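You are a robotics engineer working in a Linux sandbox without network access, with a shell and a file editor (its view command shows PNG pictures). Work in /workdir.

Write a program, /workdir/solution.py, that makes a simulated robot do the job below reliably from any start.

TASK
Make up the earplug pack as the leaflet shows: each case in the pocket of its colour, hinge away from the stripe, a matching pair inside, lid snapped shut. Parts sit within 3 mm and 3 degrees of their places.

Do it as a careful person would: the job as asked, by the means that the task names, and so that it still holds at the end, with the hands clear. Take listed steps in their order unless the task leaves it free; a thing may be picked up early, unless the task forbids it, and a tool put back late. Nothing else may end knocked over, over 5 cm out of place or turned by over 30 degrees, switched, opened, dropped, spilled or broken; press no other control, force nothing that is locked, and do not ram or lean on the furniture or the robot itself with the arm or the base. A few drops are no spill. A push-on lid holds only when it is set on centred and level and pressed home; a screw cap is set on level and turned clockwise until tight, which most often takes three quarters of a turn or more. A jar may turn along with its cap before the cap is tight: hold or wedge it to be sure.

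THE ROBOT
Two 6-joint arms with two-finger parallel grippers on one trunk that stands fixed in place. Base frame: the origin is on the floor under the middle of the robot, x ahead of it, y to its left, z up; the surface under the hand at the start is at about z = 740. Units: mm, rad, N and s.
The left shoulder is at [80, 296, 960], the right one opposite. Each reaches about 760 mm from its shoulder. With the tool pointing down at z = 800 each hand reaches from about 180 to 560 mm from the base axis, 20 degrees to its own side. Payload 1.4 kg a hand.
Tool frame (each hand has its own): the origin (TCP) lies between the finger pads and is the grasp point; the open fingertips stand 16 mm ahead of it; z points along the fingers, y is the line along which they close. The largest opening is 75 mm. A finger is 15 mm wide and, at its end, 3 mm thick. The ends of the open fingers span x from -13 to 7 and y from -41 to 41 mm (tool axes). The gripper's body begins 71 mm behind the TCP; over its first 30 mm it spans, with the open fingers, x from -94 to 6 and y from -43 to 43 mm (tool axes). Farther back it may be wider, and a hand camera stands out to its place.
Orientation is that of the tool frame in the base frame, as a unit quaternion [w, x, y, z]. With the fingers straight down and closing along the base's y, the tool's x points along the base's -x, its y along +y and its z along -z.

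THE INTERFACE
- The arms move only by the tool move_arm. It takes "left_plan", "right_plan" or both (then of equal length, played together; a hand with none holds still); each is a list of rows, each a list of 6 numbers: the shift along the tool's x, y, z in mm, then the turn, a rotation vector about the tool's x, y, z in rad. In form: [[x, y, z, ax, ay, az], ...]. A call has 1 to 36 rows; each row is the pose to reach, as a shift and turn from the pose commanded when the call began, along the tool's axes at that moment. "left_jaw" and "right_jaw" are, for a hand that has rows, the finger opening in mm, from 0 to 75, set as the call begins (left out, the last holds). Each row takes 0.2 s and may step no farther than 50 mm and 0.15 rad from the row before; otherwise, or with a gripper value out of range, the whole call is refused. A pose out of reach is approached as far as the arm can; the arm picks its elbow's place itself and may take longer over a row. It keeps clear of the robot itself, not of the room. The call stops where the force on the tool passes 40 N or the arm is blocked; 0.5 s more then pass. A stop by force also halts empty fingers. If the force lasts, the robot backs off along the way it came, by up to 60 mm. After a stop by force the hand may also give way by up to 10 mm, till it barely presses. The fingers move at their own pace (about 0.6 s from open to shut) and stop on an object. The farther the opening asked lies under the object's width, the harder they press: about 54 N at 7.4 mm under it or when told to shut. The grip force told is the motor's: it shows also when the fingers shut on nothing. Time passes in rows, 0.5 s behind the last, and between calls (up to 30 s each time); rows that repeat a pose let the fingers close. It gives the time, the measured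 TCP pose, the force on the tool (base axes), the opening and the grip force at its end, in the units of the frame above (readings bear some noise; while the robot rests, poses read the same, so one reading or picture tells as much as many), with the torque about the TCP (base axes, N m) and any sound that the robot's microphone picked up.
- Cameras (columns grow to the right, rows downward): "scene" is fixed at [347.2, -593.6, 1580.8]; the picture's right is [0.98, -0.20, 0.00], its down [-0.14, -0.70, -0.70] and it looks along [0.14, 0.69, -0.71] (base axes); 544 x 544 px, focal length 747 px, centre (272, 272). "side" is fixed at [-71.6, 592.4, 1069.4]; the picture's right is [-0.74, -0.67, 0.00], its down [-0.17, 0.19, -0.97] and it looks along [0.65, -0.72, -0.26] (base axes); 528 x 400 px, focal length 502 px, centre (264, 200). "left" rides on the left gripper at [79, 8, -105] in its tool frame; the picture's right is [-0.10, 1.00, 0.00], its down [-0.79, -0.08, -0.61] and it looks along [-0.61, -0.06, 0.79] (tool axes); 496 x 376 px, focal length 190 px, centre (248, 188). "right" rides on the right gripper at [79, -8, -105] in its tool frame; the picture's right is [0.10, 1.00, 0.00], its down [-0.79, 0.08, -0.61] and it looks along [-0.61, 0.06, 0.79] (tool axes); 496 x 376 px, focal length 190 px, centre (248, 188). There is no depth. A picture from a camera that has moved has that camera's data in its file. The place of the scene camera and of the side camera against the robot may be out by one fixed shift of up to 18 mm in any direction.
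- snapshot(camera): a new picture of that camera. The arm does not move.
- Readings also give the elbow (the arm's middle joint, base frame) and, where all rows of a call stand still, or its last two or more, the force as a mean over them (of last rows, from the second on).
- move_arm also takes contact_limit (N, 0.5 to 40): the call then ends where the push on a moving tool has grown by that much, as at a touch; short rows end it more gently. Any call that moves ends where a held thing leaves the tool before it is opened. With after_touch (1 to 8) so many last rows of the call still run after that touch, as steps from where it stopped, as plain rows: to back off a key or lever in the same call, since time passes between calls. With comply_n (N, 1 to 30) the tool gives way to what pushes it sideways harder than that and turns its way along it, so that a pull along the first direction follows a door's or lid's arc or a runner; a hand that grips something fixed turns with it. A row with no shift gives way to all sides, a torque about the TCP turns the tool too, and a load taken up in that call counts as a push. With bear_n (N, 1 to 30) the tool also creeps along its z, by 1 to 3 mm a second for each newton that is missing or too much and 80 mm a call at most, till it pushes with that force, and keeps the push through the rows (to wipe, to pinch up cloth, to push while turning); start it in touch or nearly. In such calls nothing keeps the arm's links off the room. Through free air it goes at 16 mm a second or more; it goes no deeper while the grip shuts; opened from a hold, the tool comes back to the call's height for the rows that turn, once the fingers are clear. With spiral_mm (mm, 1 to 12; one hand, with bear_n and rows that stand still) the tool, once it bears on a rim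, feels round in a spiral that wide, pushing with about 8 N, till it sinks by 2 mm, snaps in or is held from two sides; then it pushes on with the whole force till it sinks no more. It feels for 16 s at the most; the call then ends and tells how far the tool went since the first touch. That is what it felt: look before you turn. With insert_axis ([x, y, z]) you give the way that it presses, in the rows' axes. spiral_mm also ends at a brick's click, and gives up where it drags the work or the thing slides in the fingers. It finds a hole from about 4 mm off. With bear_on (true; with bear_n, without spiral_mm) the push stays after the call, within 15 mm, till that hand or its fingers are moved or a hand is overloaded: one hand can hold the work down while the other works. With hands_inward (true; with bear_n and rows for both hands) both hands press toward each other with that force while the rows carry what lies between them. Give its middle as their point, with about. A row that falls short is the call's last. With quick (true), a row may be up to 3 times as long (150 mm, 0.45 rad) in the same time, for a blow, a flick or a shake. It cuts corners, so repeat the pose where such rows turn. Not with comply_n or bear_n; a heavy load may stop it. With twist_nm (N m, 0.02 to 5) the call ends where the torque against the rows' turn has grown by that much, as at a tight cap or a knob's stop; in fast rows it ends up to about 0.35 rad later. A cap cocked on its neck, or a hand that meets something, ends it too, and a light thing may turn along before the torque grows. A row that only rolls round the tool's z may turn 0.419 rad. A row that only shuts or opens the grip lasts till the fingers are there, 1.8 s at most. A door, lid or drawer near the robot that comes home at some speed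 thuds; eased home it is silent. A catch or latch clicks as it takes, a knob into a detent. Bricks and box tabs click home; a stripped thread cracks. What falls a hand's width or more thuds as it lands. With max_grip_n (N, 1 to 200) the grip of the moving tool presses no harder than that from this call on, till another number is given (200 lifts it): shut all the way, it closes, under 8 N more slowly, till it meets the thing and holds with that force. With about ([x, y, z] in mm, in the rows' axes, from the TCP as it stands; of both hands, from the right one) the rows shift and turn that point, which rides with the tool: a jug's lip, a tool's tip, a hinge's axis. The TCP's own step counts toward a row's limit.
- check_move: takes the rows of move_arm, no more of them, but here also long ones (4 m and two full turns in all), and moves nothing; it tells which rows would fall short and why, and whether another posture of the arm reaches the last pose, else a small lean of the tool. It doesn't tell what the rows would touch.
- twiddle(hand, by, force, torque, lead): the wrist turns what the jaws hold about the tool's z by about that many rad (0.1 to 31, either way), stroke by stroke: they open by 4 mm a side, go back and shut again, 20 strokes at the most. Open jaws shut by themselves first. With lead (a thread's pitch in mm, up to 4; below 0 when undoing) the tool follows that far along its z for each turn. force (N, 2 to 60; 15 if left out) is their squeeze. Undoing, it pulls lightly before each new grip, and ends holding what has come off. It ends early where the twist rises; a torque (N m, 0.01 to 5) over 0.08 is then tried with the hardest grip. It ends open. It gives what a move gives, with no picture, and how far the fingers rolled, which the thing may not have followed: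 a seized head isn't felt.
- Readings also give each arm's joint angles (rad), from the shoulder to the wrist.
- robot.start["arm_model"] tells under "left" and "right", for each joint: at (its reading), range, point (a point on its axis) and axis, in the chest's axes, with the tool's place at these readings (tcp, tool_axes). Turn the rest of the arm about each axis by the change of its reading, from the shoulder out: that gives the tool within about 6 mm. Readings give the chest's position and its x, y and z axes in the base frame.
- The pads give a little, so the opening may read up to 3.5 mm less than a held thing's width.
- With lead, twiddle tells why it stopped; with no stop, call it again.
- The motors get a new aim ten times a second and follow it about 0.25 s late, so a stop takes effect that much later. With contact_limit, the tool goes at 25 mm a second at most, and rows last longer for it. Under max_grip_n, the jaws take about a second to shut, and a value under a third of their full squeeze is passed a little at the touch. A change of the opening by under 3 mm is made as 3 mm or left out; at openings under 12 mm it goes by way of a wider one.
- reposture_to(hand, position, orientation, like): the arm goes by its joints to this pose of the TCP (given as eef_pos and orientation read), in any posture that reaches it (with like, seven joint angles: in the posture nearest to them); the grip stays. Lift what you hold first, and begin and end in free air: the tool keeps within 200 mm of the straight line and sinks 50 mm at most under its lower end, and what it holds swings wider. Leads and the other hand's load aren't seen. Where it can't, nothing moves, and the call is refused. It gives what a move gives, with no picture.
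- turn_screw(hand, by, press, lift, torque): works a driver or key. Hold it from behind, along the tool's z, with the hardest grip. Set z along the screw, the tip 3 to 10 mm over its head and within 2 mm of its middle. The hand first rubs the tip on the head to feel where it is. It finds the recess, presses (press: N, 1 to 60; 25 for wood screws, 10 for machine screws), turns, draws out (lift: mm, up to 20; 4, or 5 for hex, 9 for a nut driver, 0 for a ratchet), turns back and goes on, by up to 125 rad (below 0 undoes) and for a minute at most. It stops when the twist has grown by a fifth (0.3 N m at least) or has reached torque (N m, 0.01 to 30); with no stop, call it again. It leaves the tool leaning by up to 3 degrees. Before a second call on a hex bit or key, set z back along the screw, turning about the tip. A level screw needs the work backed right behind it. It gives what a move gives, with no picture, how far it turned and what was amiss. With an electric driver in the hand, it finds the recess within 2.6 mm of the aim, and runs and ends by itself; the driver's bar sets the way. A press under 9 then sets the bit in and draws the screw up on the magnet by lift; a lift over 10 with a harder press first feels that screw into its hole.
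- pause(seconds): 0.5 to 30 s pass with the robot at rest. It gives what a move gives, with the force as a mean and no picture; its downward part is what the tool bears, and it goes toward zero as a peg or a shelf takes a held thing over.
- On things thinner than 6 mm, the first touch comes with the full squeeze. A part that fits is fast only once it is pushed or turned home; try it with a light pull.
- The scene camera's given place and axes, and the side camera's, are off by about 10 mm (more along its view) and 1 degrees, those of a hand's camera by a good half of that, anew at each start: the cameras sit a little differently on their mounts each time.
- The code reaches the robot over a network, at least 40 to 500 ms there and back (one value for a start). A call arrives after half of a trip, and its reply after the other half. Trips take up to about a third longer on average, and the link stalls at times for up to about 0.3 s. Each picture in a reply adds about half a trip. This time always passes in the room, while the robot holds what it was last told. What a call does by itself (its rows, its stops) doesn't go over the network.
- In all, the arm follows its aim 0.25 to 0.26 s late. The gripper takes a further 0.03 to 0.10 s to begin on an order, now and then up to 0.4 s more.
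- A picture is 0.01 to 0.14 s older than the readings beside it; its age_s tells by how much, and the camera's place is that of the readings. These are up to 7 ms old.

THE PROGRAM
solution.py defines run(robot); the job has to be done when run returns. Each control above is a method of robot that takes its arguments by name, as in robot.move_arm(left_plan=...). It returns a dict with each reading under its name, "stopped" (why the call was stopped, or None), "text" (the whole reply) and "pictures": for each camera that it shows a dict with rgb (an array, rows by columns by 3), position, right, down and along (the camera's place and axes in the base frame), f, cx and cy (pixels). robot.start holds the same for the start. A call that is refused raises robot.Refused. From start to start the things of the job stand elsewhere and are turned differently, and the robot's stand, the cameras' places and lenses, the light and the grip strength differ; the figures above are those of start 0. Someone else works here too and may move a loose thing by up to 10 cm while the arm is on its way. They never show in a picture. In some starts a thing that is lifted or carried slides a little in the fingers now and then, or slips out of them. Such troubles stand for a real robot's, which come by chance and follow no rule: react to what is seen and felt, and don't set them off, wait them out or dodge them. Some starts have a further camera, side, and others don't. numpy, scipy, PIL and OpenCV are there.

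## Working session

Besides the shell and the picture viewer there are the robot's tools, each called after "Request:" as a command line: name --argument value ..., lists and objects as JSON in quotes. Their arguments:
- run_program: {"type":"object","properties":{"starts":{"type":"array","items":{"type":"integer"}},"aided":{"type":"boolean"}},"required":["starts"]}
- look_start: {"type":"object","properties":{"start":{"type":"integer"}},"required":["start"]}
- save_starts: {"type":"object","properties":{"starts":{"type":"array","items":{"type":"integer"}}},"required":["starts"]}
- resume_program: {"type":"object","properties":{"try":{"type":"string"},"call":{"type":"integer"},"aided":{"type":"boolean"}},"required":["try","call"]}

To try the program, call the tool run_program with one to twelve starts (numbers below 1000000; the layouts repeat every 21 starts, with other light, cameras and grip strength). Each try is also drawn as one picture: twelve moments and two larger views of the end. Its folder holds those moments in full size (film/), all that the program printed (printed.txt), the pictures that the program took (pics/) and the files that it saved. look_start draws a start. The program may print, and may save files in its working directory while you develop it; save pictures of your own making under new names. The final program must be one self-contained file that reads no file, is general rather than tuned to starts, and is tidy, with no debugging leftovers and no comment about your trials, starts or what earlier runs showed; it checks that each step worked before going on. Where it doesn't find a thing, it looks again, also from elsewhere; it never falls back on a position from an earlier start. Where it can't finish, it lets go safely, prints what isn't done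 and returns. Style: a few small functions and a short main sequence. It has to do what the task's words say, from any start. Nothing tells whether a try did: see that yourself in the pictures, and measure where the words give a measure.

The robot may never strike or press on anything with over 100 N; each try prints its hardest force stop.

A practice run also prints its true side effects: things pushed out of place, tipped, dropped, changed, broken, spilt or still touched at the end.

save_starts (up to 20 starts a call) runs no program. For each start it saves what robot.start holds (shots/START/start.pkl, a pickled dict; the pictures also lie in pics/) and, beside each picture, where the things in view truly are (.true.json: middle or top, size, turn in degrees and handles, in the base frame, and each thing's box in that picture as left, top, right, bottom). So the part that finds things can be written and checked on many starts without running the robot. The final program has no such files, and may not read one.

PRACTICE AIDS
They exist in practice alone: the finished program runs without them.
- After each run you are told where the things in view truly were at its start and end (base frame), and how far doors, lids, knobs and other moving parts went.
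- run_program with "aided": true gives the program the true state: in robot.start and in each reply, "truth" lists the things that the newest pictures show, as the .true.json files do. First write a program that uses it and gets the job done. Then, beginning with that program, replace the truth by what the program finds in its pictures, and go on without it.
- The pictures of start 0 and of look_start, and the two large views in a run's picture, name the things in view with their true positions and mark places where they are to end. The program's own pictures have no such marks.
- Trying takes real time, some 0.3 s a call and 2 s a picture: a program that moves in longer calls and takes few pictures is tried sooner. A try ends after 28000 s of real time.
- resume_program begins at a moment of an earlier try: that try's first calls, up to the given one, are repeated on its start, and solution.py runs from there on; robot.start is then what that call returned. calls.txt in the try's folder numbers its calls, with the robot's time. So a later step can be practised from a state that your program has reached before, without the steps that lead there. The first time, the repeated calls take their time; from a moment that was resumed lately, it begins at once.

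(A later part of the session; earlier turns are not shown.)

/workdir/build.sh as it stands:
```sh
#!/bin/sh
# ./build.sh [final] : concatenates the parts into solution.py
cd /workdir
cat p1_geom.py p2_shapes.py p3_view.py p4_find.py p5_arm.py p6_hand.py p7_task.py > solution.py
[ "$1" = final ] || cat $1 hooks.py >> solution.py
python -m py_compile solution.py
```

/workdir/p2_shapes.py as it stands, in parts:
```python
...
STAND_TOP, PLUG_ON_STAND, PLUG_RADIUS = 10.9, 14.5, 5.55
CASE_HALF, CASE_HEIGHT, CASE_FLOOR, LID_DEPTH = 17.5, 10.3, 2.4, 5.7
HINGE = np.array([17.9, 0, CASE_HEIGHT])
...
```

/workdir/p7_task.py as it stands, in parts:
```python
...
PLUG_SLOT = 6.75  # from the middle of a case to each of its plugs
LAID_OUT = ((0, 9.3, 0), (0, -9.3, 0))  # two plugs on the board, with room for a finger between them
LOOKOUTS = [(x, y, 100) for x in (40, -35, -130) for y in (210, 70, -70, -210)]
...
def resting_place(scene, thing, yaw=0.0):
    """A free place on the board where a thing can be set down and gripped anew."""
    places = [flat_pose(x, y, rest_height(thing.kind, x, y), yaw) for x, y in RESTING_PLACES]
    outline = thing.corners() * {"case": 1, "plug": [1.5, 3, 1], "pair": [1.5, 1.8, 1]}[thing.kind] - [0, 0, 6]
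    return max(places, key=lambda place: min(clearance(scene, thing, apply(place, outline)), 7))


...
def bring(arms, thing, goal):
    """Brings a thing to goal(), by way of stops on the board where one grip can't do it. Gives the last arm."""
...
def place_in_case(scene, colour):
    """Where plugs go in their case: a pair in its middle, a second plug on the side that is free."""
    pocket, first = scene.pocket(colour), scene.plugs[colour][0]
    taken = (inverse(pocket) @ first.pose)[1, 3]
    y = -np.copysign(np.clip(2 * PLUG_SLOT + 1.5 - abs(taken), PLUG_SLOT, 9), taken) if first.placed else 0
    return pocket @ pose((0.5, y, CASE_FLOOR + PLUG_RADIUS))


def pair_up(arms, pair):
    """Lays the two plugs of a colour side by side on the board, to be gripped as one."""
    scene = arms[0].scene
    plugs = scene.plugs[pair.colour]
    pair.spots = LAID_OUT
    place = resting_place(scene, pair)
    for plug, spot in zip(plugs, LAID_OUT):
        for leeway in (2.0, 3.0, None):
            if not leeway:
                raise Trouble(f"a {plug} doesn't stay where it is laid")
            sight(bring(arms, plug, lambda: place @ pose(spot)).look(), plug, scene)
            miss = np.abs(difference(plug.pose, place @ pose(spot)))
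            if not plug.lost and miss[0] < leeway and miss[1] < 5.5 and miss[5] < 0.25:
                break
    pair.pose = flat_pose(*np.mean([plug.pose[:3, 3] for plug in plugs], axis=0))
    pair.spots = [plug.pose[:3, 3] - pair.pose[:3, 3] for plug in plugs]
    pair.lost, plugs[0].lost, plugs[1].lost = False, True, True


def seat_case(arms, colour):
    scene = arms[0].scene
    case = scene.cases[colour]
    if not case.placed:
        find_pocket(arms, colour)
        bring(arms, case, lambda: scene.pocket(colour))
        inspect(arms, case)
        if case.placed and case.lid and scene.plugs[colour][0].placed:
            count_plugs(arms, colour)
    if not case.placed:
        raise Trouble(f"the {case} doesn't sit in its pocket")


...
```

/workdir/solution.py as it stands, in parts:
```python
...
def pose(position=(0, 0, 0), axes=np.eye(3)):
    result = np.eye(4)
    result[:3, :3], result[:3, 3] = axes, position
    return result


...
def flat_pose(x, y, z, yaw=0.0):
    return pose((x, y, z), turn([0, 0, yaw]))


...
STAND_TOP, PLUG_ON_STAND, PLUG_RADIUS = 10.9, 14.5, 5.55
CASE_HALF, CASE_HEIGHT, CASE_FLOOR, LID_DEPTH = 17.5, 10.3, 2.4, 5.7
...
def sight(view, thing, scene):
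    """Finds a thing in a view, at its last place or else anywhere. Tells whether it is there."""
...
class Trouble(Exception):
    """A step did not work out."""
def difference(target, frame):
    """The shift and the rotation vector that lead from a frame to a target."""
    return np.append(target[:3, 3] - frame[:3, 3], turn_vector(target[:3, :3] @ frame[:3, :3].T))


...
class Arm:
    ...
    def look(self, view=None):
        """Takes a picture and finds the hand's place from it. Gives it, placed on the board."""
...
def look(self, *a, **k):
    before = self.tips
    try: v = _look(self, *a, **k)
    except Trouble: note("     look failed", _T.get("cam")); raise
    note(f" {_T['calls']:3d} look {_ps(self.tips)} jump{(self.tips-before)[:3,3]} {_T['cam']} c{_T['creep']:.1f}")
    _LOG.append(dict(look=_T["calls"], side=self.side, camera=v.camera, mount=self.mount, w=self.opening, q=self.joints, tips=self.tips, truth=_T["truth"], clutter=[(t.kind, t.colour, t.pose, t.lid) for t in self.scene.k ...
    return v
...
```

```bash
cd /workdir && cat ed1.py && python - <<'E'
s=open('p7_task.py').read()
a=s.index('def pair_up(');b=s.index('def seat_case(')
s=s[:a]+'''def lay_out(arms, plug, spot):
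    """Brings a plug to a spot on the board, and looks whether it has stayed there."""
    for leeway in (2.0, 3.0):
        sight(bring(arms, plug, lambda: spot).look(), plug, arms[0].scene)
        miss = np.abs(difference(plug.pose, spot))
        if not plug.lost and miss[0] < leeway and miss[1] < 5.5 and miss[5] < 0.25:
            return
    raise Trouble(f"a {plug} doesn't stay where it is laid")


def pair_up(arms, pair):
    """Lays the two plugs of a colour side by side on the board, to be gripped as one."""
    plugs = arms[0].scene.plugs[pair.colour]
    pair.spots = LAID_OUT
    place = resting_place(arms[0].scene, pair)
    for plug, spot in zip(plugs, LAID_OUT):
        lay_out(arms, plug, place @ pose(spot))
    pair.pose = flat_pose(*np.mean([plug.pose[:3, 3] for plug in plugs], axis=0))
    pair.spots = [plug.pose[:3, 3] - pair.pose[:3, 3] for plug in plugs]
    pair.lost, plugs[0].lost, plugs[1].lost = False, True, True


'''+s[b:]
s=s.replace('    return pocket @ pose((0.5, y, CASE_FLOOR + PLUG_RADIUS))','    return pocket @ flat_pose(0.5, y, CASE_FLOOR + PLUG_RADIUS, -PLUG_DRIFT)')
s=s.replace('LAID_OUT = (','PLUG_DRIFT = np.radians(0.8)  # how far plugs turn while their lid is shut\nLAID_OUT = (',1)
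open('p7_task.py','w').write(s)
E
./build.sh final; python -m pyflakes solution.py 2>&1 | head; python - <<'E'
import re,collections
s=open('/workdir/solution.py').read()
names=collections.Counter(re.findall(r'[A-Za-z_][A-Za-z_0-9]*',s))
defs=set(re.findall(r'def (\w+)',s))|set(re.findall(r'\b([A-Z][A-Z_]{2,})\b',s))
print([d for d in defs if names[d]<2]); print(len(s.splitlines()), max(map(len,s.splitlines())))
E
```

```text
def sub(f,a,b,n=1):
    s=open(f).read(); assert s.count(a)>=1,(f,a); open(f,'w').write(s.replace(a,b) if n==0 else s.replace(a,b,n))
def cut(f,a,b,new):
    s=open(f).read(); i=s.index(a); j=s.index(b,i); open(f,'w').write(s[:i]+new+s[j:])
python3.13: No module named pyflakes
['INTER_LINEAR', 'run', 'CC_STAT_AREA', '__str__', 'MORPH_CLOSE', 'MORPH_BLACKHAT', 'LID_DEPTH']
1365 138
```

```bash
cd /workdir && sed -i 's/^CASE_HALF, CASE_HEIGHT, CASE_FLOOR, LID_DEPTH = 17.5, 10.3, 2.4, 5.7/CASE_HALF, CASE_HEIGHT, CASE_FLOOR = 17.5, 10.3, 2.4/' p2_shapes.py && grep -n LID_DEPTH *.py | head -3; ./build.sh final && python -c "
import solution; print('ok')"
```

```text
solution.py:79:CASE_HALF, CASE_HEIGHT, CASE_FLOOR, LID_DEPTH = 17.5, 10.3, 2.4, 5.7
ok
```

Request:
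run_program --starts '[2001,2002,2003,2004,2005,2006,2007,2008,2009,2010,2011,2012]'

```text
start 2001: the program ran to its end; ended at 849 s after 499 calls; force stops 0; side effects: none; picture: runs/048_start2001/film.png
truly, at the start (base frame, mm): tinted case middle [535.0, 195.0, 756.0], turned -90.0 degrees; silicone plug middle [438.0, -78.0, 766.0], turned -90.0 degrees; silicone plug middle [438.0, 186.0, 766.0], turned -90.0 degrees; tinted case middle [535.0, -205.0, 756.0], turned -90.0 degrees; silicone plug middle [438.0, 90.0, 766.0], turned -90.0 degrees; silicone plug middle [438.0, -174.0, 766.0], turned -90.0 degrees; tinted case middle [535.0, 265.0, 756.0], turned -90.0 degrees; silicone plug middle [438.0, 138.0, 766.0], turned -90.0 degrees; silicone plug middle [438.0, -30.0, 766.0], turned -90.0 degrees; tinted case middle [535.0, -135.0, 756.0], turned -90.0 degrees; silicone plug middle [438.0, -126.0, 766.0], turned -90.0 degrees; silicone plug middle [438.0, 234.0, 766.0], turned -90.0 degrees; red case lid middle [571.0, 195.0, 767.0], turned to 146.3 degrees (shut 0.0, open 170.0); green case lid middle [571.0, 265.0, 767.0], turned to 146.3 degrees (shut 0.0, open 170.0); earplug board middle [510.0, 30.0, 751.0], turned -90.0 degrees; yellow pyjama top middle [479.0, -616.0, 769.0], its own corners (two of the hem, then the upper outer ends) [[417.0, -598.0, 742.0], [446.0, -686.0, 742.0], [476.0, -713.0, 741.0], [437.0, -533.0, 741.0]], the middle of its top edge [580.0, -633.0, 747.0], 20% lying open
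truly, at the end (base frame, mm): tinted case middle [544.0, 114.0, 760.0], turned -90.0 degrees; silicone plug middle [545.0, 104.0, 763.0], turned -90.0 degrees; silicone plug middle [544.0, 120.0, 763.0], turned -88.0 degrees; tinted case middle [544.0, 58.0, 760.0], turned -90.0 degrees; silicone plug middle [544.0, 64.0, 763.0], turned -92.0 degrees; silicone plug middle [544.0, 51.0, 763.0], turned -89.0 degrees; tinted case middle [546.0, 2.0, 760.0], turned -90.0 degrees; silicone plug middle [547.0, 8.0, 763.0], turned -89.0 degrees; silicone plug middle [547.0, -6.0, 763.0], turned -89.0 degrees; tinted case middle [546.0, -51.0, 760.0], turned -90.0 degrees; silicone plug middle [546.0, -57.0, 763.0], turned -91.0 degrees; silicone plug middle [545.0, -46.0, 763.0], turned -91.0 degrees; red case lid middle [544.0, 114.0, 770.0], turned to -0.0 degrees (shut 0.0, open 170.0); yellow pyjama top middle [479.0, -616.0, 769.0], its own corners (two of the hem, then the upper outer ends) [[417.0, -598.0, 742.0], [446.0, -686.0, 742.0], [476.0, -713.0, 741.0], [437.0, -533.0, 741.0]], the middle of its top edge [580.0, -633.0, 747.0], 20% lying open; blue case lid middle [545.0, -51.0, 770.0], turned to -0.0 degrees (shut 0.0, open 170.0); yellow case lid middle [544.0, 58.0, 770.0], turned to -0.0 degrees (shut 0.0, open 170.0)
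truly, parts that move: red case lid turns from 0 (shut) to 170 (open) degrees: 146.3 at the start, -0 to 147.3 on the way, -0 at the end; green case lid turns from 0 (shut) to 170 (open) degrees: 146.3 at the start, -0 to 147.5 on the way, -0 at the end; yellow case lid turns from 0 (shut) to 170 (open) degrees: 146.3 at the start, -0 to 147.5 on the way, -0 at the end; blue case lid turns from 0 (shut) to 170 (open) degrees: 146.3 at the start, -0 to 147.6 on the way, -0 at the end
The red case is done.
The yellow case is done.
The green case is done.
The blue case is done.

start 2002: the program ran to its end; ended at 818 s after 486 calls; force stops 0; side effects: none; picture: runs/048_start2002/film.png
truly, at the start (base frame, mm): tinted case middle [535.0, 195.0, 756.0], turned -90.0 degrees; silicone plug middle [438.0, -78.0, 766.0], turned -90.0 degrees; silicone plug middle [438.0, 186.0, 766.0], turned -90.0 degrees; tinted case middle [535.0, -205.0, 756.0], turned -90.0 degrees; silicone plug middle [438.0, 90.0, 766.0], turned -90.0 degrees; silicone plug middle [438.0, -174.0, 766.0], turned -90.0 degrees; tinted case middle [535.0, 265.0, 756.0], turned -90.0 degrees; silicone plug middle [438.0, 138.0, 766.0], turned -90.0 degrees; silicone plug middle [438.0, -30.0, 766.0], turned -90.0 degrees; tinted case middle [535.0, -135.0, 756.0], turned -90.0 degrees; silicone plug middle [438.0, -126.0, 766.0], turned -90.0 degrees; silicone plug middle [438.0, 234.0, 766.0], turned -90.0 degrees; blue case lid middle [571.0, -135.0, 767.0], turned to 146.3 degrees (shut 0.0, open 170.0); earplug board middle [510.0, 30.0, 751.0], turned -90.0 degrees; yellow case lid middle [571.0, -205.0, 767.0], turned to 146.3 degrees (shut 0.0, open 170.0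); pack tray middle [540.0, 30.0, 755.0], turned -90.0 degrees
truly, at the end (base frame, mm): tinted case middle [544.0, 111.0, 760.0], turned -90.0 degrees; silicone plug middle [545.0, 106.0, 763.0], turned -91.0 degrees; silicone plug middle [544.0, 118.0, 763.0], turned -90.0 degrees; tinted case middle [544.0, 56.0, 760.0], turned -90.0 degrees; silicone plug middle [545.0, 62.0, 763.0], turned -88.0 degrees; silicone plug middle [546.0, 47.0, 763.0], turned -90.0 degrees; tinted case middle [543.0, 3.0, 760.0], turned -90.0 degrees; silicone plug middle [544.0, 8.0, 763.0], turned -92.0 degrees; silicone plug middle [543.0, -4.0, 763.0], turned -90.0 degrees; tinted case middle [544.0, -53.0, 760.0], turned -90.0 degrees; silicone plug middle [545.0, -62.0, 763.0], turned -90.0 degrees; silicone plug middle [544.0, -47.0, 763.0], turned -88.0 degrees; red case lid middle [544.0, 111.0, 770.0], turned to -0.0 degrees (shut 0.0, open 170.0); yellow pyjama top middle [479.0, -617.0, 769.0], its own corners (two of the hem, then the upper outer ends) [[417.0, -598.0, 742.0], [445.0, -686.0, 742.0], [476.0, -713.0, 741.0], [438.0, -533.0, 741.0]], the middle of its top edge [580.0, -637.0, 742.0], 21% lying open; folded pyjama top middle [647.0, -490.0, 782.0], turned 75.0 degrees; yellow case lid middle [544.0, 56.0, 770.0], turned to -0.0 degrees (shut 0.0, open 170.0)
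truly, parts that move: blue case lid turns from 0 (shut) to 170 (open) degrees: 146.3 at the start, -0 to 147.5 on the way, -0 at the end; yellow case lid turns from 0 (shut) to 170 (open) degrees: 146.3 at the start, -0 to 147.2 on the way, -0 at the end; red case lid turns from 0 (shut) to 170 (open) degrees: 146.3 at the start, -0 to 147.1 on the way, -0 at the end; green case lid turns from 0 (shut) to 170 (open) degrees: 146.3 at the start, -0 to 147.4 on the way, -0 at the end
The red case is done.
The yellow case is done.
The green case is done.
The blue case is done.

start 2003: the program ran to its end; ended at 878 s after 519 calls; force stops 0; side effects: none; picture: runs/048_start2003/film.png
truly, at the start (base frame, mm): tinted case middle [535.0, 195.0, 756.0], turned -90.0 degrees; silicone plug middle [438.0, -78.0, 766.0], turned -90.0 degrees; silicone plug middle [438.0, 186.0, 766.0], turned -90.0 degrees; tinted case middle [535.0, -205.0, 756.0], turned -90.0 degrees; silicone plug middle [438.0, 90.0, 766.0], turned -90.0 degrees; silicone plug middle [438.0, -174.0, 766.0], turned -90.0 degrees; tinted case middle [535.0, 265.0, 756.0], turned -90.0 degrees; silicone plug middle [438.0, 138.0, 766.0], turned -90.0 degrees; silicone plug middle [438.0, -30.0, 766.0], turned -90.0 degrees; tinted case middle [535.0, -135.0, 756.0], turned -90.0 degrees; silicone plug middle [438.0, -126.0, 766.0], turned -90.0 degrees; silicone plug middle [438.0, 234.0, 766.0], turned -90.0 degrees; blue case lid middle [571.0, -135.0, 767.0], turned to 146.3 degrees (shut 0.0, open 170.0); yellow case lid middle [571.0, -205.0, 767.0], turned to 146.3 degrees (shut 0.0, open 170.0); earplug board middle [510.0, 30.0, 751.0], turned -90.0 degrees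; pack tray middle [540.0, 30.0, 755.0], turned -90.0 degrees
truly, at the end (base frame, mm): tinted case middle [545.0, 111.0, 760.0], turned -90.0 degrees; silicone plug middle [545.0, 102.0, 763.0], turned -91.0 degrees; silicone plug middle [546.0, 117.0, 763.0], turned -89.0 degrees; tinted case middle [545.0, 56.0, 760.0], turned -90.0 degrees; silicone plug middle [545.0, 62.0, 763.0], turned -90.0 degrees; silicone plug middle [546.0, 50.0, 763.0], turned -90.0 degrees; tinted case middle [545.0, 2.0, 760.0], turned -90.0 degrees; silicone plug middle [545.0, 10.0, 763.0], turned -91.0 degrees; silicone plug middle [544.0, -4.0, 763.0], turned -86.0 degrees; tinted case middle [544.0, -52.0, 760.0], turned -90.0 degrees; silicone plug middle [545.0, -61.0, 763.0], turned -90.0 degrees; silicone plug middle [545.0, -47.0, 763.0], turned -89.0 degrees; red case lid middle [545.0, 111.0, 770.0], turned to -0.0 degrees (shut 0.0, open 170.0); yellow pyjama top middle [479.0, -616.0, 769.0], its own corners (two of the hem, then the upper outer ends) [[417.0, -598.0, 742.0], [445.0, -686.0, 742.0], [476.0, -713.0, 741.0], [436.0, -533.0, 741.0]], the middle of its top edge [580.0, -639.0, 753.0], 21% lying open; yellow case lid middle [545.0, 56.0, 770.0], turned to -0.0 degrees (shut 0.0, open 170.0); earplug board middle [510.0, 30.0, 751.0], turned -90.0 degrees
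truly, parts that move: blue case lid turns from 0 (shut) to 170 (open) degrees: 146.3 at the start, -0 to 147.6 on the way, -0 at the end; yellow case lid turns from 0 (shut) to 170 (open) degrees: 146.3 at the start, -0 to 147.5 on the way, -0 at the end; red case lid turns from 0 (shut) to 170 (open) degrees: 146.3 at the start, -0 to 147.2 on the way, -0 at the end; green case lid turns from 0 (shut) to 170 (open) degrees: 146.3 at the start, -0 to 147.9 on the way, -0 at the end
The red case is done.
The yellow case is done.
The green case is done.
The blue case is done.

start 2004: the program ran to its end; ended at 1078 s after 613 calls; force stops 0; side effects: none; picture: runs/048_start2004/film.png
truly, at the start (base frame, mm): tinted case middle [535.0, 195.0, 756.0], turned -90.0 degrees; silicone plug middle [438.0, -78.0, 766.0], turned -90.0 degrees; silicone plug middle [438.0, 186.0, 766.0], turned -90.0 degrees; tinted case middle [535.0, -205.0, 756.0], turned -90.0 degrees; silicone plug middle [438.0, 90.0, 766.0], turned -90.0 degrees; silicone plug middle [438.0, -174.0, 766.0], turned -90.0 degrees; tinted case middle [535.0, 265.0, 756.0], turned -90.0 degrees; silicone plug middle [438.0, 138.0, 766.0], turned -90.0 degrees; silicone plug middle [438.0, -30.0, 766.0], turned -90.0 degrees; tinted case middle [535.0, -135.0, 756.0], turned -90.0 degrees; silicone plug middle [438.0, -126.0, 766.0], turned -90.0 degrees; silicone plug middle [438.0, 234.0, 766.0], turned -90.0 degrees; yellow pyjama top middle [479.0, -616.0, 768.0], its own corners (two of the hem, then the upper outer ends) [[417.0, -598.0, 742.0], [446.0, -686.0, 742.0], [476.0, -713.0, 741.0], [437.0, -532.0, 741.0]], the middle of its top edge [579.0, -639.0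, 754.0], 20% lying open; green case lid middle [571.0, 265.0, 767.0], turned to 146.3 degrees (shut 0.0, open 170.0); yellow case lid middle [571.0, -205.0, 767.0], turned to 146.3 degrees (shut 0.0, open 170.0)
truly, at the end (base frame, mm): tinted case middle [544.0, 114.0, 760.0], turned -90.0 degrees; silicone plug middle [543.0, 108.0, 763.0], turned -91.0 degrees; silicone plug middle [543.0, 119.0, 763.0], turned -91.0 degrees; tinted case middle [543.0, 59.0, 760.0], turned -90.0 degrees; silicone plug middle [545.0, 68.0, 763.0], turned -90.0 degrees; silicone plug middle [545.0, 52.0, 763.0], turned -87.0 degrees; tinted case middle [543.0, 3.0, 760.0], turned -90.0 degrees; silicone plug middle [545.0, 10.0, 763.0], turned -91.0 degrees; silicone plug middle [543.0, -7.0, 763.0], turned -90.0 degrees; tinted case middle [544.0, -51.0, 760.0], turned -90.0 degrees; silicone plug middle [546.0, -57.0, 763.0], turned -89.0 degrees; silicone plug middle [546.0, -45.0, 763.0], turned -90.0 degrees; red case lid middle [544.0, 114.0, 770.0], turned to -0.0 degrees (shut 0.0, open 170.0); yellow pyjama top middle [479.0, -616.0, 768.0], its own corners (two of the hem, then the upper outer ends) [[417.0, -598.0, 742.0], [446.0, -686.0, 742.0], [476.0, -713.0, 741.0], [437.0, -532.0, 741.0]], the middle of its top edge [579.0, -639.0, 754.0], 20% lying open; yellow case lid middle [543.0, 59.0, 770.0], turned to -0.0 degrees (shut 0.0, open 170.0); earplug board middle [510.0, 30.0, 751.0], turned -90.0 degrees
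truly, parts that move: green case lid turns from 0 (shut) to 170 (open) degrees: 146.3 at the start, -0 to 147.5 on the way, -0 at the end; yellow case lid turns from 0 (shut) to 170 (open) degrees: 146.3 at the start, -0 to 147.4 on the way, -0 at the end; blue case lid turns from 0 (shut) to 170 (open) degrees: 146.3 at the start, -0 to 147.5 on the way, -0 at the end; red case lid turns from 0 (shut) to 170 (open) degrees: 146.3 at the start, -0 to 147.3 on the way, -0 at the end
The red case is done.
The yellow case is done.
The green case is done.
The blue case is done.

start 2005: the program ran to its end; ended at 938 s after 605 calls; force stops 0; side effects: none; picture: runs/048_start2005/film.png
truly, at the start (base frame, mm): tinted case middle [535.0, 145.0, 756.0], turned -90.0 degrees; silicone plug middle [438.0, -128.0, 766.0], turned -90.0 degrees; silicone plug middle [438.0, 136.0, 766.0], turned -90.0 degrees; tinted case middle [535.0, -255.0, 756.0], turned -90.0 degrees; silicone plug middle [438.0, 40.0, 766.0], turned -90.0 degrees; silicone plug middle [438.0, -224.0, 766.0], turned -90.0 degrees; tinted case middle [535.0, 215.0, 756.0], turned -90.0 degrees; silicone plug middle [438.0, 88.0, 766.0], turned -90.0 degrees; silicone plug middle [438.0, -80.0, 766.0], turned -90.0 degrees; tinted case middle [535.0, -185.0, 756.0], turned -90.0 degrees; silicone plug middle [438.0, -176.0, 766.0], turned -90.0 degrees; silicone plug middle [438.0, 184.0, 766.0], turned -90.0 degrees; yellow pyjama top middle [480.0, -666.0, 768.0], its own corners (two of the hem, then the upper outer ends) [[417.0, -648.0, 742.0], [446.0, -735.0, 742.0], [476.0, -762.0, 741.0], [436.0, -584.0, 741.0]], the middle of its top edge [580.0, -687.0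, 742.0], 20% lying open; yellow case lid middle [571.0, -255.0, 767.0], turned to 146.3 degrees (shut 0.0, open 170.0); green case lid middle [571.0, 215.0, 767.0], turned to 146.3 degrees (shut 0.0, open 170.0)
truly, at the end (base frame, mm): tinted case middle [544.0, 63.0, 760.0], turned -90.0 degrees; silicone plug middle [542.0, 56.0, 763.0], turned -88.0 degrees; silicone plug middle [543.0, 68.0, 763.0], turned -90.0 degrees; tinted case middle [544.0, 7.0, 760.0], turned -90.0 degrees; silicone plug middle [544.0, 13.0, 763.0], turned -91.0 degrees; silicone plug middle [543.0, 1.0, 763.0], turned -90.0 degrees; tinted case middle [545.0, -48.0, 760.0], turned -90.0 degrees; silicone plug middle [544.0, -42.0, 763.0], turned -87.0 degrees; silicone plug middle [544.0, -57.0, 763.0], turned -90.0 degrees; tinted case middle [545.0, -102.0, 760.0], turned -90.0 degrees; silicone plug middle [544.0, -108.0, 763.0], turned -91.0 degrees; silicone plug middle [545.0, -97.0, 763.0], turned -90.0 degrees; blue case lid middle [545.0, -102.0, 770.0], turned to -0.0 degrees (shut 0.0, open 170.0); red case lid middle [543.0, 63.0, 770.0], turned to -0.0 degrees (shut 0.0, open 170.0); green case lid middle [545.0, -48.0, 770.0], turned to -0.0 degrees (shut 0.0, open 170.0); yellow pyjama top middle [480.0, -666.0, 768.0], its own corners (two of the hem, then the upper outer ends) [[417.0, -648.0, 742.0], [446.0, -735.0, 742.0], [476.0, -762.0, 741.0], [436.0, -584.0, 741.0]], the middle of its top edge [580.0, -687.0, 742.0], 20% lying open
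truly, parts that move: yellow case lid turns from 0 (shut) to 170 (open) degrees: 146.3 at the start, -0 to 148 on the way, -0 at the end; green case lid turns from 0 (shut) to 170 (open) degrees: 146.3 at the start, -0 to 148.1 on the way, -0 at the end; blue case lid turns from 0 (shut) to 170 (open) degrees: 146.3 at the start, -0 to 147.7 on the way, -0 at the end; red case lid turns from 0 (shut) to 170 (open) degrees: 146.3 at the start, -0 to 147.5 on the way, -0 at the end
The red case is done.
The yellow case is done.
The green case is done.
The blue case is done.

start 2006: the program ran to its end; ended at 836 s after 552 calls; force stops 0; side effects: none; picture: runs/048_start2006/film.png
truly, at the start (base frame, mm): tinted case middle [535.0, 195.0, 756.0], turned -90.0 degrees; silicone plug middle [438.0, -78.0, 766.0], turned -90.0 degrees; silicone plug middle [438.0, 186.0, 766.0], turned -90.0 degrees; tinted case middle [535.0, -205.0, 756.0], turned -90.0 degrees; silicone plug middle [438.0, 90.0, 766.0], turned -90.0 degrees; silicone plug middle [438.0, -174.0, 766.0], turned -90.0 degrees; tinted case middle [535.0, 265.0, 756.0], turned -90.0 degrees; silicone plug middle [438.0, 138.0, 766.0], turned -90.0 degrees; silicone plug middle [438.0, -30.0, 766.0], turned -90.0 degrees; tinted case middle [535.0, -135.0, 756.0], turned -90.0 degrees; silicone plug middle [438.0, -126.0, 766.0], turned -90.0 degrees; silicone plug middle [438.0, 234.0, 766.0], turned -90.0 degrees; yellow pyjama top middle [479.0, -615.0, 769.0], its own corners (two of the hem, then the upper outer ends) [[417.0, -598.0, 742.0], [445.0, -686.0, 742.0], [476.0, -713.0, 741.0], [436.0, -533.0, 741.0]], the middle of its top edge [579.0, -637.0,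 753.0], 21% lying open; green case lid middle [571.0, 265.0, 767.0], turned to 146.3 degrees (shut 0.0, open 170.0); yellow case lid middle [571.0, -205.0, 767.0], turned to 146.3 degrees (shut 0.0, open 170.0)
truly, at the end (base frame, mm): tinted case middle [544.0, 112.0, 760.0], turned -90.0 degrees; silicone plug middle [544.0, 107.0, 763.0], turned -92.0 degrees; silicone plug middle [545.0, 118.0, 763.0], turned -92.0 degrees; tinted case middle [545.0, 57.0, 760.0], turned -90.0 degrees; silicone plug middle [545.0, 64.0, 763.0], turned -90.0 degrees; silicone plug middle [546.0, 50.0, 763.0], turned -84.0 degrees; tinted case middle [543.0, 2.0, 760.0], turned -90.0 degrees; silicone plug middle [545.0, 9.0, 763.0], turned -89.0 degrees; silicone plug middle [543.0, -4.0, 763.0], turned -88.0 degrees; tinted case middle [544.0, -52.0, 760.0], turned -90.0 degrees; silicone plug middle [544.0, -59.0, 763.0], turned -86.0 degrees; silicone plug middle [543.0, -45.0, 763.0], turned -91.0 degrees; red case lid middle [543.0, 112.0, 770.0], turned to -0.0 degrees (shut 0.0, open 170.0); yellow pyjama top middle [479.0, -615.0, 769.0], its own corners (two of the hem, then the upper outer ends) [[417.0, -598.0, 742.0], [445.0, -686.0, 742.0], [476.0, -713.0, 741.0], [436.0, -533.0, 741.0]], the middle of its top edge [579.0, -637.0, 753.0], 21% lying open; blue case lid middle [544.0, -52.0, 770.0], turned to -0.0 degrees (shut 0.0, open 170.0); yellow case lid middle [545.0, 57.0, 770.0], turned to -0.0 degrees (shut 0.0, open 170.0)
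truly, parts that move: green case lid turns from 0 (shut) to 170 (open) degrees: 146.3 at the start, -0 to 147.3 on the way, -0 at the end; yellow case lid turns from 0 (shut) to 170 (open) degrees: 146.3 at the start, -0 to 147.2 on the way, -0 at the end; blue case lid turns from 0 (shut) to 170 (open) degrees: 146.3 at the start, -0 to 147.5 on the way, -0 at the end; red case lid turns from 0 (shut) to 170 (open) degrees: 146.3 at the start, -0 to 147.2 on the way, -0 at the end
The red case is done.
The yellow case is done.
The green case is done.
The blue case is done.

start 2007: the program ran to its end; ended at 831 s after 512 calls; force stops 0; side effects: none; picture: runs/048_start2007/film.png
truly, at the start (base frame, mm): tinted case middle [535.0, 195.0, 756.0], turned -90.0 degrees; silicone plug middle [438.0, -78.0, 766.0], turned -90.0 degrees; silicone plug middle [438.0, 186.0, 766.0], turned -90.0 degrees; tinted case middle [535.0, -205.0, 756.0], turned -90.0 degrees; silicone plug middle [438.0, 90.0, 766.0], turned -90.0 degrees; silicone plug middle [438.0, -174.0, 766.0], turned -90.0 degrees; tinted case middle [535.0, 265.0, 756.0], turned -90.0 degrees; silicone plug middle [438.0, 138.0, 766.0], turned -90.0 degrees; silicone plug middle [438.0, -30.0, 766.0], turned -90.0 degrees; tinted case middle [535.0, -135.0, 756.0], turned -90.0 degrees; silicone plug middle [438.0, -126.0, 766.0], turned -90.0 degrees; silicone plug middle [438.0, 234.0, 766.0], turned -90.0 degrees; earplug board middle [510.0, 30.0, 751.0], turned -90.0 degrees; blue case lid middle [571.0, -135.0, 767.0], turned to 146.3 degrees (shut 0.0, open 170.0); yellow case lid middle [571.0, -205.0, 767.0], turned to 146.3 degrees (shut 0.0, open 170.0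); pack tray middle [540.0, 30.0, 755.0], turned -90.0 degrees
truly, at the end (base frame, mm): tinted case middle [545.0, 113.0, 760.0], turned -90.0 degrees; silicone plug middle [547.0, 107.0, 763.0], turned -91.0 degrees; silicone plug middle [547.0, 118.0, 763.0], turned -91.0 degrees; tinted case middle [544.0, 57.0, 760.0], turned -90.0 degrees; silicone plug middle [545.0, 63.0, 763.0], turned -90.0 degrees; silicone plug middle [545.0, 51.0, 763.0], turned -92.0 degrees; tinted case middle [543.0, 4.0, 760.0], turned -90.0 degrees; silicone plug middle [544.0, 9.0, 763.0], turned -95.0 degrees; silicone plug middle [541.0, -5.0, 763.0], turned -96.0 degrees; tinted case middle [544.0, -51.0, 760.0], turned -90.0 degrees; silicone plug middle [543.0, -58.0, 763.0], turned -89.0 degrees; silicone plug middle [543.0, -46.0, 763.0], turned -89.0 degrees; red case lid middle [545.0, 113.0, 770.0], turned to -0.0 degrees (shut 0.0, open 170.0); yellow pyjama top middle [480.0, -616.0, 768.0], its own corners (two of the hem, then the upper outer ends) [[417.0, -598.0, 742.0], [446.0, -685.0, 742.0], [476.0, -712.0, 741.0], [436.0, -533.0, 741.0]], the middle of its top edge [580.0, -636.0, 742.0], 20% lying open; yellow case lid middle [544.0, 57.0, 770.0], turned to -0.0 degrees (shut 0.0, open 170.0); blue case lid middle [543.0, -51.0, 770.0], turned to -0.0 degrees (shut 0.0, open 170.0)
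truly, parts that move: blue case lid turns from 0 (shut) to 170 (open) degrees: 146.3 at the start, -0 to 147.5 on the way, -0 at the end; yellow case lid turns from 0 (shut) to 170 (open) degrees: 146.3 at the start, -0 to 147.2 on the way, -0 at the end; red case lid turns from 0 (shut) to 170 (open) degrees: 146.3 at the start, -0 to 147.2 on the way, -0 at the end; green case lid turns from 0 (shut) to 170 (open) degrees: 146.3 at the start, -0 to 147.6 on the way, -0 at the end
The red case is done.
The yellow case is done.
The green case is done.
The blue case is done.

start 2008: the program ran to its end; ended at 931 s after 543 calls; force stops 0; side effects: none; picture: runs/048_start2008/film.png
truly, at the start (base frame, mm): tinted case middle [535.0, 195.0, 756.0], turned -90.0 degrees; silicone plug middle [438.0, -78.0, 766.0], turned -90.0 degrees; silicone plug middle [438.0, 186.0, 766.0], turned -90.0 degrees; tinted case middle [535.0, -205.0, 756.0], turned -90.0 degrees; silicone plug middle [438.0, 90.0, 766.0], turned -90.0 degrees; silicone plug middle [438.0, -174.0, 766.0], turned -90.0 degrees; tinted case middle [535.0, 265.0, 756.0], turned -90.0 degrees; silicone plug middle [438.0, 138.0, 766.0], turned -90.0 degrees; silicone plug middle [438.0, -30.0, 766.0], turned -90.0 degrees; tinted case middle [535.0, -135.0, 756.0], turned -90.0 degrees; silicone plug middle [438.0, -126.0, 766.0], turned -90.0 degrees; silicone plug middle [438.0, 234.0, 766.0], turned -90.0 degrees; earplug board middle [510.0, 30.0, 751.0], turned -90.0 degrees; blue case lid middle [571.0, -135.0, 767.0], turned to 146.3 degrees (shut 0.0, open 170.0); pack tray middle [540.0, 30.0, 755.0], turned -90.0 degrees; yellow case lid middle [571.0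, -205.0, 767.0], turned to 146.3 degrees (shut 0.0, open 170.0)
truly, at the end (base frame, mm): tinted case middle [544.0, 113.0, 760.0], turned -90.0 degrees; silicone plug middle [544.0, 103.0, 763.0], turned -90.0 degrees; silicone plug middle [543.0, 119.0, 763.0], turned -89.0 degrees; tinted case middle [544.0, 57.0, 760.0], turned -90.0 degrees; silicone plug middle [545.0, 64.0, 763.0], turned -90.0 degrees; silicone plug middle [545.0, 52.0, 763.0], turned -87.0 degrees; tinted case middle [543.0, 3.0, 760.0], turned -90.0 degrees; silicone plug middle [545.0, 8.0, 763.0], turned -88.0 degrees; silicone plug middle [543.0, -4.0, 763.0], turned -88.0 degrees; tinted case middle [545.0, -52.0, 760.0], turned -90.0 degrees; silicone plug middle [544.0, -61.0, 763.0], turned -90.0 degrees; silicone plug middle [546.0, -46.0, 763.0], turned -89.0 degrees; red case lid middle [544.0, 113.0, 770.0], turned to -0.0 degrees (shut 0.0, open 170.0); yellow pyjama top middle [480.0, -616.0, 768.0], its own corners (two of the hem, then the upper outer ends) [[417.0, -598.0, 742.0], [446.0, -685.0, 742.0], [476.0, -712.0, 741.0], [436.0, -533.0, 741.0]], the middle of its top edge [580.0, -636.0, 742.0], 20% lying open; yellow case lid middle [544.0, 57.0, 770.0], turned to -0.0 degrees (shut 0.0, open 170.0); earplug board middle [510.0, 30.0, 751.0], turned -90.0 degrees
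truly, parts that move: blue case lid turns from 0 (shut) to 170 (open) degrees: 146.3 at the start, -0 to 147.9 on the way, -0 at the end; yellow case lid turns from 0 (shut) to 170 (open) degrees: 146.3 at the start, -0 to 147.6 on the way, -0 at the end; green case lid turns from 0 (shut) to 170 (open) degrees: 146.3 at the start, -0 to 147.5 on the way, -0 at the end; red case lid turns from 0 (shut) to 170 (open) degrees: 146.3 at the start, -0 to 147.2 on the way, -0 at the end
The red case is done.
The yellow case is done.
The green case is done.
The blue case is done.

start 2009: the program ran to its end; ended at 885 s after 567 calls; force stops 0; side effects: none; picture: runs/048_start2009/film.png
truly, at the start (base frame, mm): tinted case middle [535.0, 195.0, 756.0], turned -90.0 degrees; silicone plug middle [438.0, -78.0, 766.0], turned -90.0 degrees; silicone plug middle [438.0, 186.0, 766.0], turned -90.0 degrees; tinted case middle [535.0, -205.0, 756.0], turned -90.0 degrees; silicone plug middle [438.0, 90.0, 766.0], turned -90.0 degrees; silicone plug middle [438.0, -174.0, 766.0], turned -90.0 degrees; tinted case middle [535.0, 265.0, 756.0], turned -90.0 degrees; silicone plug middle [438.0, 138.0, 766.0], turned -90.0 degrees; silicone plug middle [438.0, -30.0, 766.0], turned -90.0 degrees; tinted case middle [535.0, -135.0, 756.0], turned -90.0 degrees; silicone plug middle [438.0, -126.0, 766.0], turned -90.0 degrees; silicone plug middle [438.0, 234.0, 766.0], turned -90.0 degrees; red case lid middle [571.0, 195.0, 767.0], turned to 146.3 degrees (shut 0.0, open 170.0); green case lid middle [571.0, 265.0, 767.0], turned to 146.3 degrees (shut 0.0, open 170.0); earplug board middle [510.0, 30.0, 751.0], turned -90.0 degrees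; pack tray middle [540.0, 30.0, 755.0], turned -90.0 degrees
truly, at the end (base frame, mm): tinted case middle [545.0, 112.0, 760.0], turned -90.0 degrees; silicone plug middle [545.0, 105.0, 763.0], turned -89.0 degrees; silicone plug middle [545.0, 117.0, 763.0], turned -89.0 degrees; tinted case middle [545.0, 57.0, 760.0], turned -90.0 degrees; silicone plug middle [548.0, 63.0, 763.0], turned -91.0 degrees; silicone plug middle [545.0, 51.0, 763.0], turned -90.0 degrees; tinted case middle [544.0, 3.0, 760.0], turned -90.0 degrees; silicone plug middle [545.0, 9.0, 763.0], turned -90.0 degrees; silicone plug middle [543.0, -4.0, 763.0], turned -85.0 degrees; tinted case middle [543.0, -53.0, 760.0], turned -90.0 degrees; silicone plug middle [543.0, -59.0, 763.0], turned -91.0 degrees; silicone plug middle [543.0, -48.0, 763.0], turned -91.0 degrees; red case lid middle [545.0, 112.0, 770.0], turned to -0.0 degrees (shut 0.0, open 170.0); yellow pyjama top middle [480.0, -616.0, 768.0], its own corners (two of the hem, then the upper outer ends) [[417.0, -598.0, 742.0], [446.0, -685.0, 742.0], [476.0, -712.0, 741.0], [436.0, -534.0, 741.0]], the middle of its top edge [580.0, -637.0, 742.0], 20% lying open; yellow case lid middle [545.0, 57.0, 770.0], turned to -0.0 degrees (shut 0.0, open 170.0); blue case lid middle [543.0, -53.0, 770.0], turned to -0.0 degrees (shut 0.0, open 170.0)
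truly, parts that move: red case lid turns from 0 (shut) to 170 (open) degrees: 146.3 at the start, -0 to 147.2 on the way, -0 at the end; green case lid turns from 0 (shut) to 170 (open) degrees: 146.3 at the start, -0 to 147.5 on the way, -0 at the end; yellow case lid turns from 0 (shut) to 170 (open) degrees: 146.3 at the start, -0 to 147.2 on the way, -0 at the end; blue case lid turns from 0 (shut) to 170 (open) degrees: 146.3 at the start, -0 to 147.5 on the way, -0 at the end
The red case is done.
The yellow case is done.
The green case is done.
The blue case is done.

start 2010: the program ran to its end; ended at 996 s after 518 calls; force stops 0; side effects: none; picture: runs/048_start2010/film.png
truly, at the start (base frame, mm): tinted case middle [535.0, 245.0, 756.0], turned -90.0 degrees; silicone plug middle [438.0, -28.0, 766.0], turned -90.0 degrees; silicone plug middle [438.0, 236.0, 766.0], turned -90.0 degrees; tinted case middle [535.0, -155.0, 756.0], turned -90.0 degrees; silicone plug middle [438.0, 140.0, 766.0], turned -90.0 degrees; silicone plug middle [438.0, -124.0, 766.0], turned -90.0 degrees; tinted case middle [535.0, 315.0, 756.0], turned -90.0 degrees; silicone plug middle [438.0, 188.0, 766.0], turned -90.0 degrees; silicone plug middle [438.0, 20.0, 766.0], turned -90.0 degrees; tinted case middle [535.0, -85.0, 756.0], turned -90.0 degrees; silicone plug middle [438.0, -76.0, 766.0], turned -90.0 degrees; silicone plug middle [438.0, 284.0, 766.0], turned -90.0 degrees; red case lid middle [571.0, 245.0, 767.0], turned to 146.3 degrees (shut 0.0, open 170.0); yellow pyjama top middle [480.0, -566.0, 768.0], its own corners (two of the hem, then the upper outer ends) [[417.0, -548.0, 742.0], [446.0, -635.0, 742.0], [476.0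, -662.0, 741.0], [436.0, -483.0, 741.0]], the middle of its top edge [580.0, -586.0, 742.0], 20% lying open; green case lid middle [571.0, 315.0, 767.0], turned to 146.3 degrees (shut 0.0, open 170.0); earplug board middle [510.0, 80.0, 751.0], turned -90.0 degrees
truly, at the end (base frame, mm): tinted case middle [545.0, 162.0, 760.0], turned -90.0 degrees; silicone plug middle [544.0, 156.0, 763.0], turned -91.0 degrees; silicone plug middle [545.0, 168.0, 763.0], turned -91.0 degrees; tinted case middle [544.0, 108.0, 760.0], turned -90.0 degrees; silicone plug middle [544.0, 113.0, 763.0], turned -91.0 degrees; silicone plug middle [545.0, 102.0, 763.0], turned -91.0 degrees; tinted case middle [544.0, 52.0, 760.0], turned -90.0 degrees; silicone plug middle [546.0, 57.0, 763.0], turned -87.0 degrees; silicone plug middle [546.0, 42.0, 763.0], turned -90.0 degrees; tinted case middle [543.0, -3.0, 760.0], turned -90.0 degrees; silicone plug middle [543.0, -13.0, 763.0], turned -91.0 degrees; silicone plug middle [542.0, 3.0, 763.0], turned -87.0 degrees; red case lid middle [545.0, 162.0, 770.0], turned to -0.0 degrees (shut 0.0, open 170.0); yellow pyjama top middle [480.0, -566.0, 768.0], its own corners (two of the hem, then the upper outer ends) [[417.0, -548.0, 742.0], [446.0, -635.0, 742.0], [476.0, -662.0, 741.0], [436.0, -483.0, 741.0]], the middle of its top edge [580.0, -586.0, 742.0], 20% lying open; yellow case lid middle [543.0, 108.0, 770.0], turned to -0.0 degrees (shut 0.0, open 170.0); earplug board middle [510.0, 80.0, 751.0], turned -90.0 degrees
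truly, parts that move: red case lid turns from 0 (shut) to 170 (open) degrees: 146.3 at the start, -0 to 147.2 on the way, -0 at the end; green case lid turns from 0 (shut) to 170 (open) degrees: 146.3 at the start, -0 to 147.4 on the way, -0 at the end; yellow case lid turns from 0 (shut) to 170 (open) degrees: 146.3 at the start, -0 to 147.5 on the way, -0 at the end; blue case lid turns from 0 (shut) to 170 (open) degrees: 146.3 at the start, -0 to 147.7 on the way, -0 at the end
The red case is done.
The yellow case is done.
The green case is done.
The blue case is done.

start 2011: the program ran to its end; ended at 827 s after 537 calls; force stops 0; side effects: none; picture: runs/048_start2011/film.png
truly, at the start (base frame, mm): tinted case middle [535.0, 195.0, 756.0], turned -90.0 degrees; silicone plug middle [438.0, -78.0, 766.0], turned -90.0 degrees; silicone plug middle [438.0, 186.0, 766.0], turned -90.0 degrees; tinted case middle [535.0, -205.0, 756.0], turned -90.0 degrees; silicone plug middle [438.0, 90.0, 766.0], turned -90.0 degrees; silicone plug middle [438.0, -174.0, 766.0], turned -90.0 degrees; tinted case middle [535.0, 265.0, 756.0], turned -90.0 degrees; silicone plug middle [438.0, 138.0, 766.0], turned -90.0 degrees; silicone plug middle [438.0, -30.0, 766.0], turned -90.0 degrees; tinted case middle [535.0, -135.0, 756.0], turned -90.0 degrees; silicone plug middle [438.0, -126.0, 766.0], turned -90.0 degrees; silicone plug middle [438.0, 234.0, 766.0], turned -90.0 degrees; yellow pyjama top middle [480.0, -616.0, 768.0], its own corners (two of the hem, then the upper outer ends) [[417.0, -598.0, 742.0], [446.0, -685.0, 742.0], [476.0, -712.0, 741.0], [436.0, -534.0, 741.0]], the middle of its top edge [580.0, -637.0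, 742.0], 20% lying open; green case lid middle [571.0, 265.0, 767.0], turned to 146.3 degrees (shut 0.0, open 170.0)
truly, at the end (base frame, mm): tinted case middle [544.0, 112.0, 760.0], turned -90.0 degrees; silicone plug middle [544.0, 119.0, 763.0], turned -90.0 degrees; silicone plug middle [544.0, 107.0, 763.0], turned -90.0 degrees; tinted case middle [545.0, 57.0, 760.0], turned -90.0 degrees; silicone plug middle [546.0, 63.0, 763.0], turned -90.0 degrees; silicone plug middle [545.0, 51.0, 763.0], turned -90.0 degrees; tinted case middle [543.0, 4.0, 760.0], turned -90.0 degrees; silicone plug middle [545.0, 10.0, 763.0], turned -87.0 degrees; silicone plug middle [544.0, -3.0, 763.0], turned -87.0 degrees; tinted case middle [545.0, -51.0, 760.0], turned -90.0 degrees; silicone plug middle [544.0, -58.0, 763.0], turned -87.0 degrees; silicone plug middle [545.0, -45.0, 763.0], turned -89.0 degrees; yellow pyjama top middle [480.0, -616.0, 768.0], its own corners (two of the hem, then the upper outer ends) [[417.0, -598.0, 742.0], [446.0, -685.0, 742.0], [476.0, -712.0, 741.0], [436.0, -534.0, 741.0]], the middle of its top edge [580.0, -637.0, 742.0], 20% lying open; red case lid middle [544.0, 112.0, 770.0], turned to -0.0 degrees (shut 0.0, open 170.0); folded pyjama top middle [673.0, -431.0, 782.0], turned 76.0 degrees; folded pyjama top middle [666.0, -428.0, 761.0], turned 75.0 degrees
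truly, parts that move: green case lid turns from 0 (shut) to 170 (open) degrees: 146.3 at the start, -0 to 147.3 on the way, -0 at the end; yellow case lid turns from 0 (shut) to 170 (open) degrees: 146.3 at the start, -0 to 147.2 on the way, -0 at the end; blue case lid turns from 0 (shut) to 170 (open) degrees: 146.3 at the start, -0 to 147.4 on the way, -0 at the end; red case lid turns from 0 (shut) to 170 (open) degrees: 146.3 at the start, -0 to 147.1 on the way, -0 at the end
The red case is done.
The yellow case is done.
The green case is done.
The blue case is done.

start 2012: the program ran to its end; ended at 1089 s after 553 calls; force stops 0; side effects: none; picture: runs/048_start2012/film.png
truly, at the start (base frame, mm): tinted case middle [535.0, 195.0, 756.0], turned -90.0 degrees; silicone plug middle [438.0, -78.0, 766.0], turned -90.0 degrees; silicone plug middle [438.0, 186.0, 766.0], turned -90.0 degrees; tinted case middle [535.0, -205.0, 756.0], turned -90.0 degrees; silicone plug middle [438.0, 90.0, 766.0], turned -90.0 degrees; silicone plug middle [438.0, -174.0, 766.0], turned -90.0 degrees; tinted case middle [535.0, 265.0, 756.0], turned -90.0 degrees; silicone plug middle [438.0, 138.0, 766.0], turned -90.0 degrees; silicone plug middle [438.0, -30.0, 766.0], turned -90.0 degrees; tinted case middle [535.0, -135.0, 756.0], turned -90.0 degrees; silicone plug middle [438.0, -126.0, 766.0], turned -90.0 degrees; silicone plug middle [438.0, 234.0, 766.0], turned -90.0 degrees; blue case lid middle [571.0, -135.0, 767.0], turned to 146.3 degrees (shut 0.0, open 170.0); earplug board middle [510.0, 30.0, 751.0], turned -90.0 degrees; yellow case lid middle [571.0, -205.0, 767.0], turned to 146.3 degrees (shut 0.0, open 170.0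); pack tray middle [540.0, 30.0, 755.0], turned -90.0 degrees
truly, at the end (base frame, mm): tinted case middle [545.0, 114.0, 760.0], turned -90.0 degrees; silicone plug middle [546.0, 108.0, 763.0], turned -91.0 degrees; silicone plug middle [546.0, 119.0, 763.0], turned -92.0 degrees; tinted case middle [545.0, 58.0, 760.0], turned -90.0 degrees; silicone plug middle [546.0, 63.0, 763.0], turned -90.0 degrees; silicone plug middle [545.0, 52.0, 763.0], turned -90.0 degrees; tinted case middle [543.0, 4.0, 760.0], turned -90.0 degrees; silicone plug middle [546.0, 9.0, 763.0], turned -91.0 degrees; silicone plug middle [543.0, -2.0, 763.0], turned -91.0 degrees; tinted case middle [545.0, -51.0, 760.0], turned -90.0 degrees; silicone plug middle [544.0, -56.0, 763.0], turned -90.0 degrees; silicone plug middle [545.0, -44.0, 763.0], turned -92.0 degrees; red case lid middle [545.0, 114.0, 770.0], turned to -0.0 degrees (shut 0.0, open 170.0); folded pyjama top middle [648.0, -450.0, 782.0], turned 72.0 degrees; yellow pyjama top middle [480.0, -616.0, 768.0], its own corners (two of the hem, then the upper outer ends) [[417.0, -598.0, 742.0], [446.0, -686.0, 742.0], [476.0, -713.0, 741.0], [437.0, -532.0, 741.0]], the middle of its top edge [581.0, -636.0, 742.0], 21% lying open; folded pyjama top middle [641.0, -450.0, 761.0], turned 70.0 degrees
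truly, parts that move: blue case lid turns from 0 (shut) to 170 (open) degrees: 146.3 at the start, -0 to 147.6 on the way, -0 at the end; yellow case lid turns from 0 (shut) to 170 (open) degrees: 146.3 at the start, -0 to 147.4 on the way, -0 at the end; red case lid turns from 0 (shut) to 170 (open) degrees: 146.3 at the start, -0 to 147.4 on the way, -0 at the end; green case lid turns from 0 (shut) to 170 (open) degrees: 146.3 at the start, -0 to 147.5 on the way, -0 at the end
The red case is done.
The yellow case is done.
The green case is done.
The blue case is done.
```

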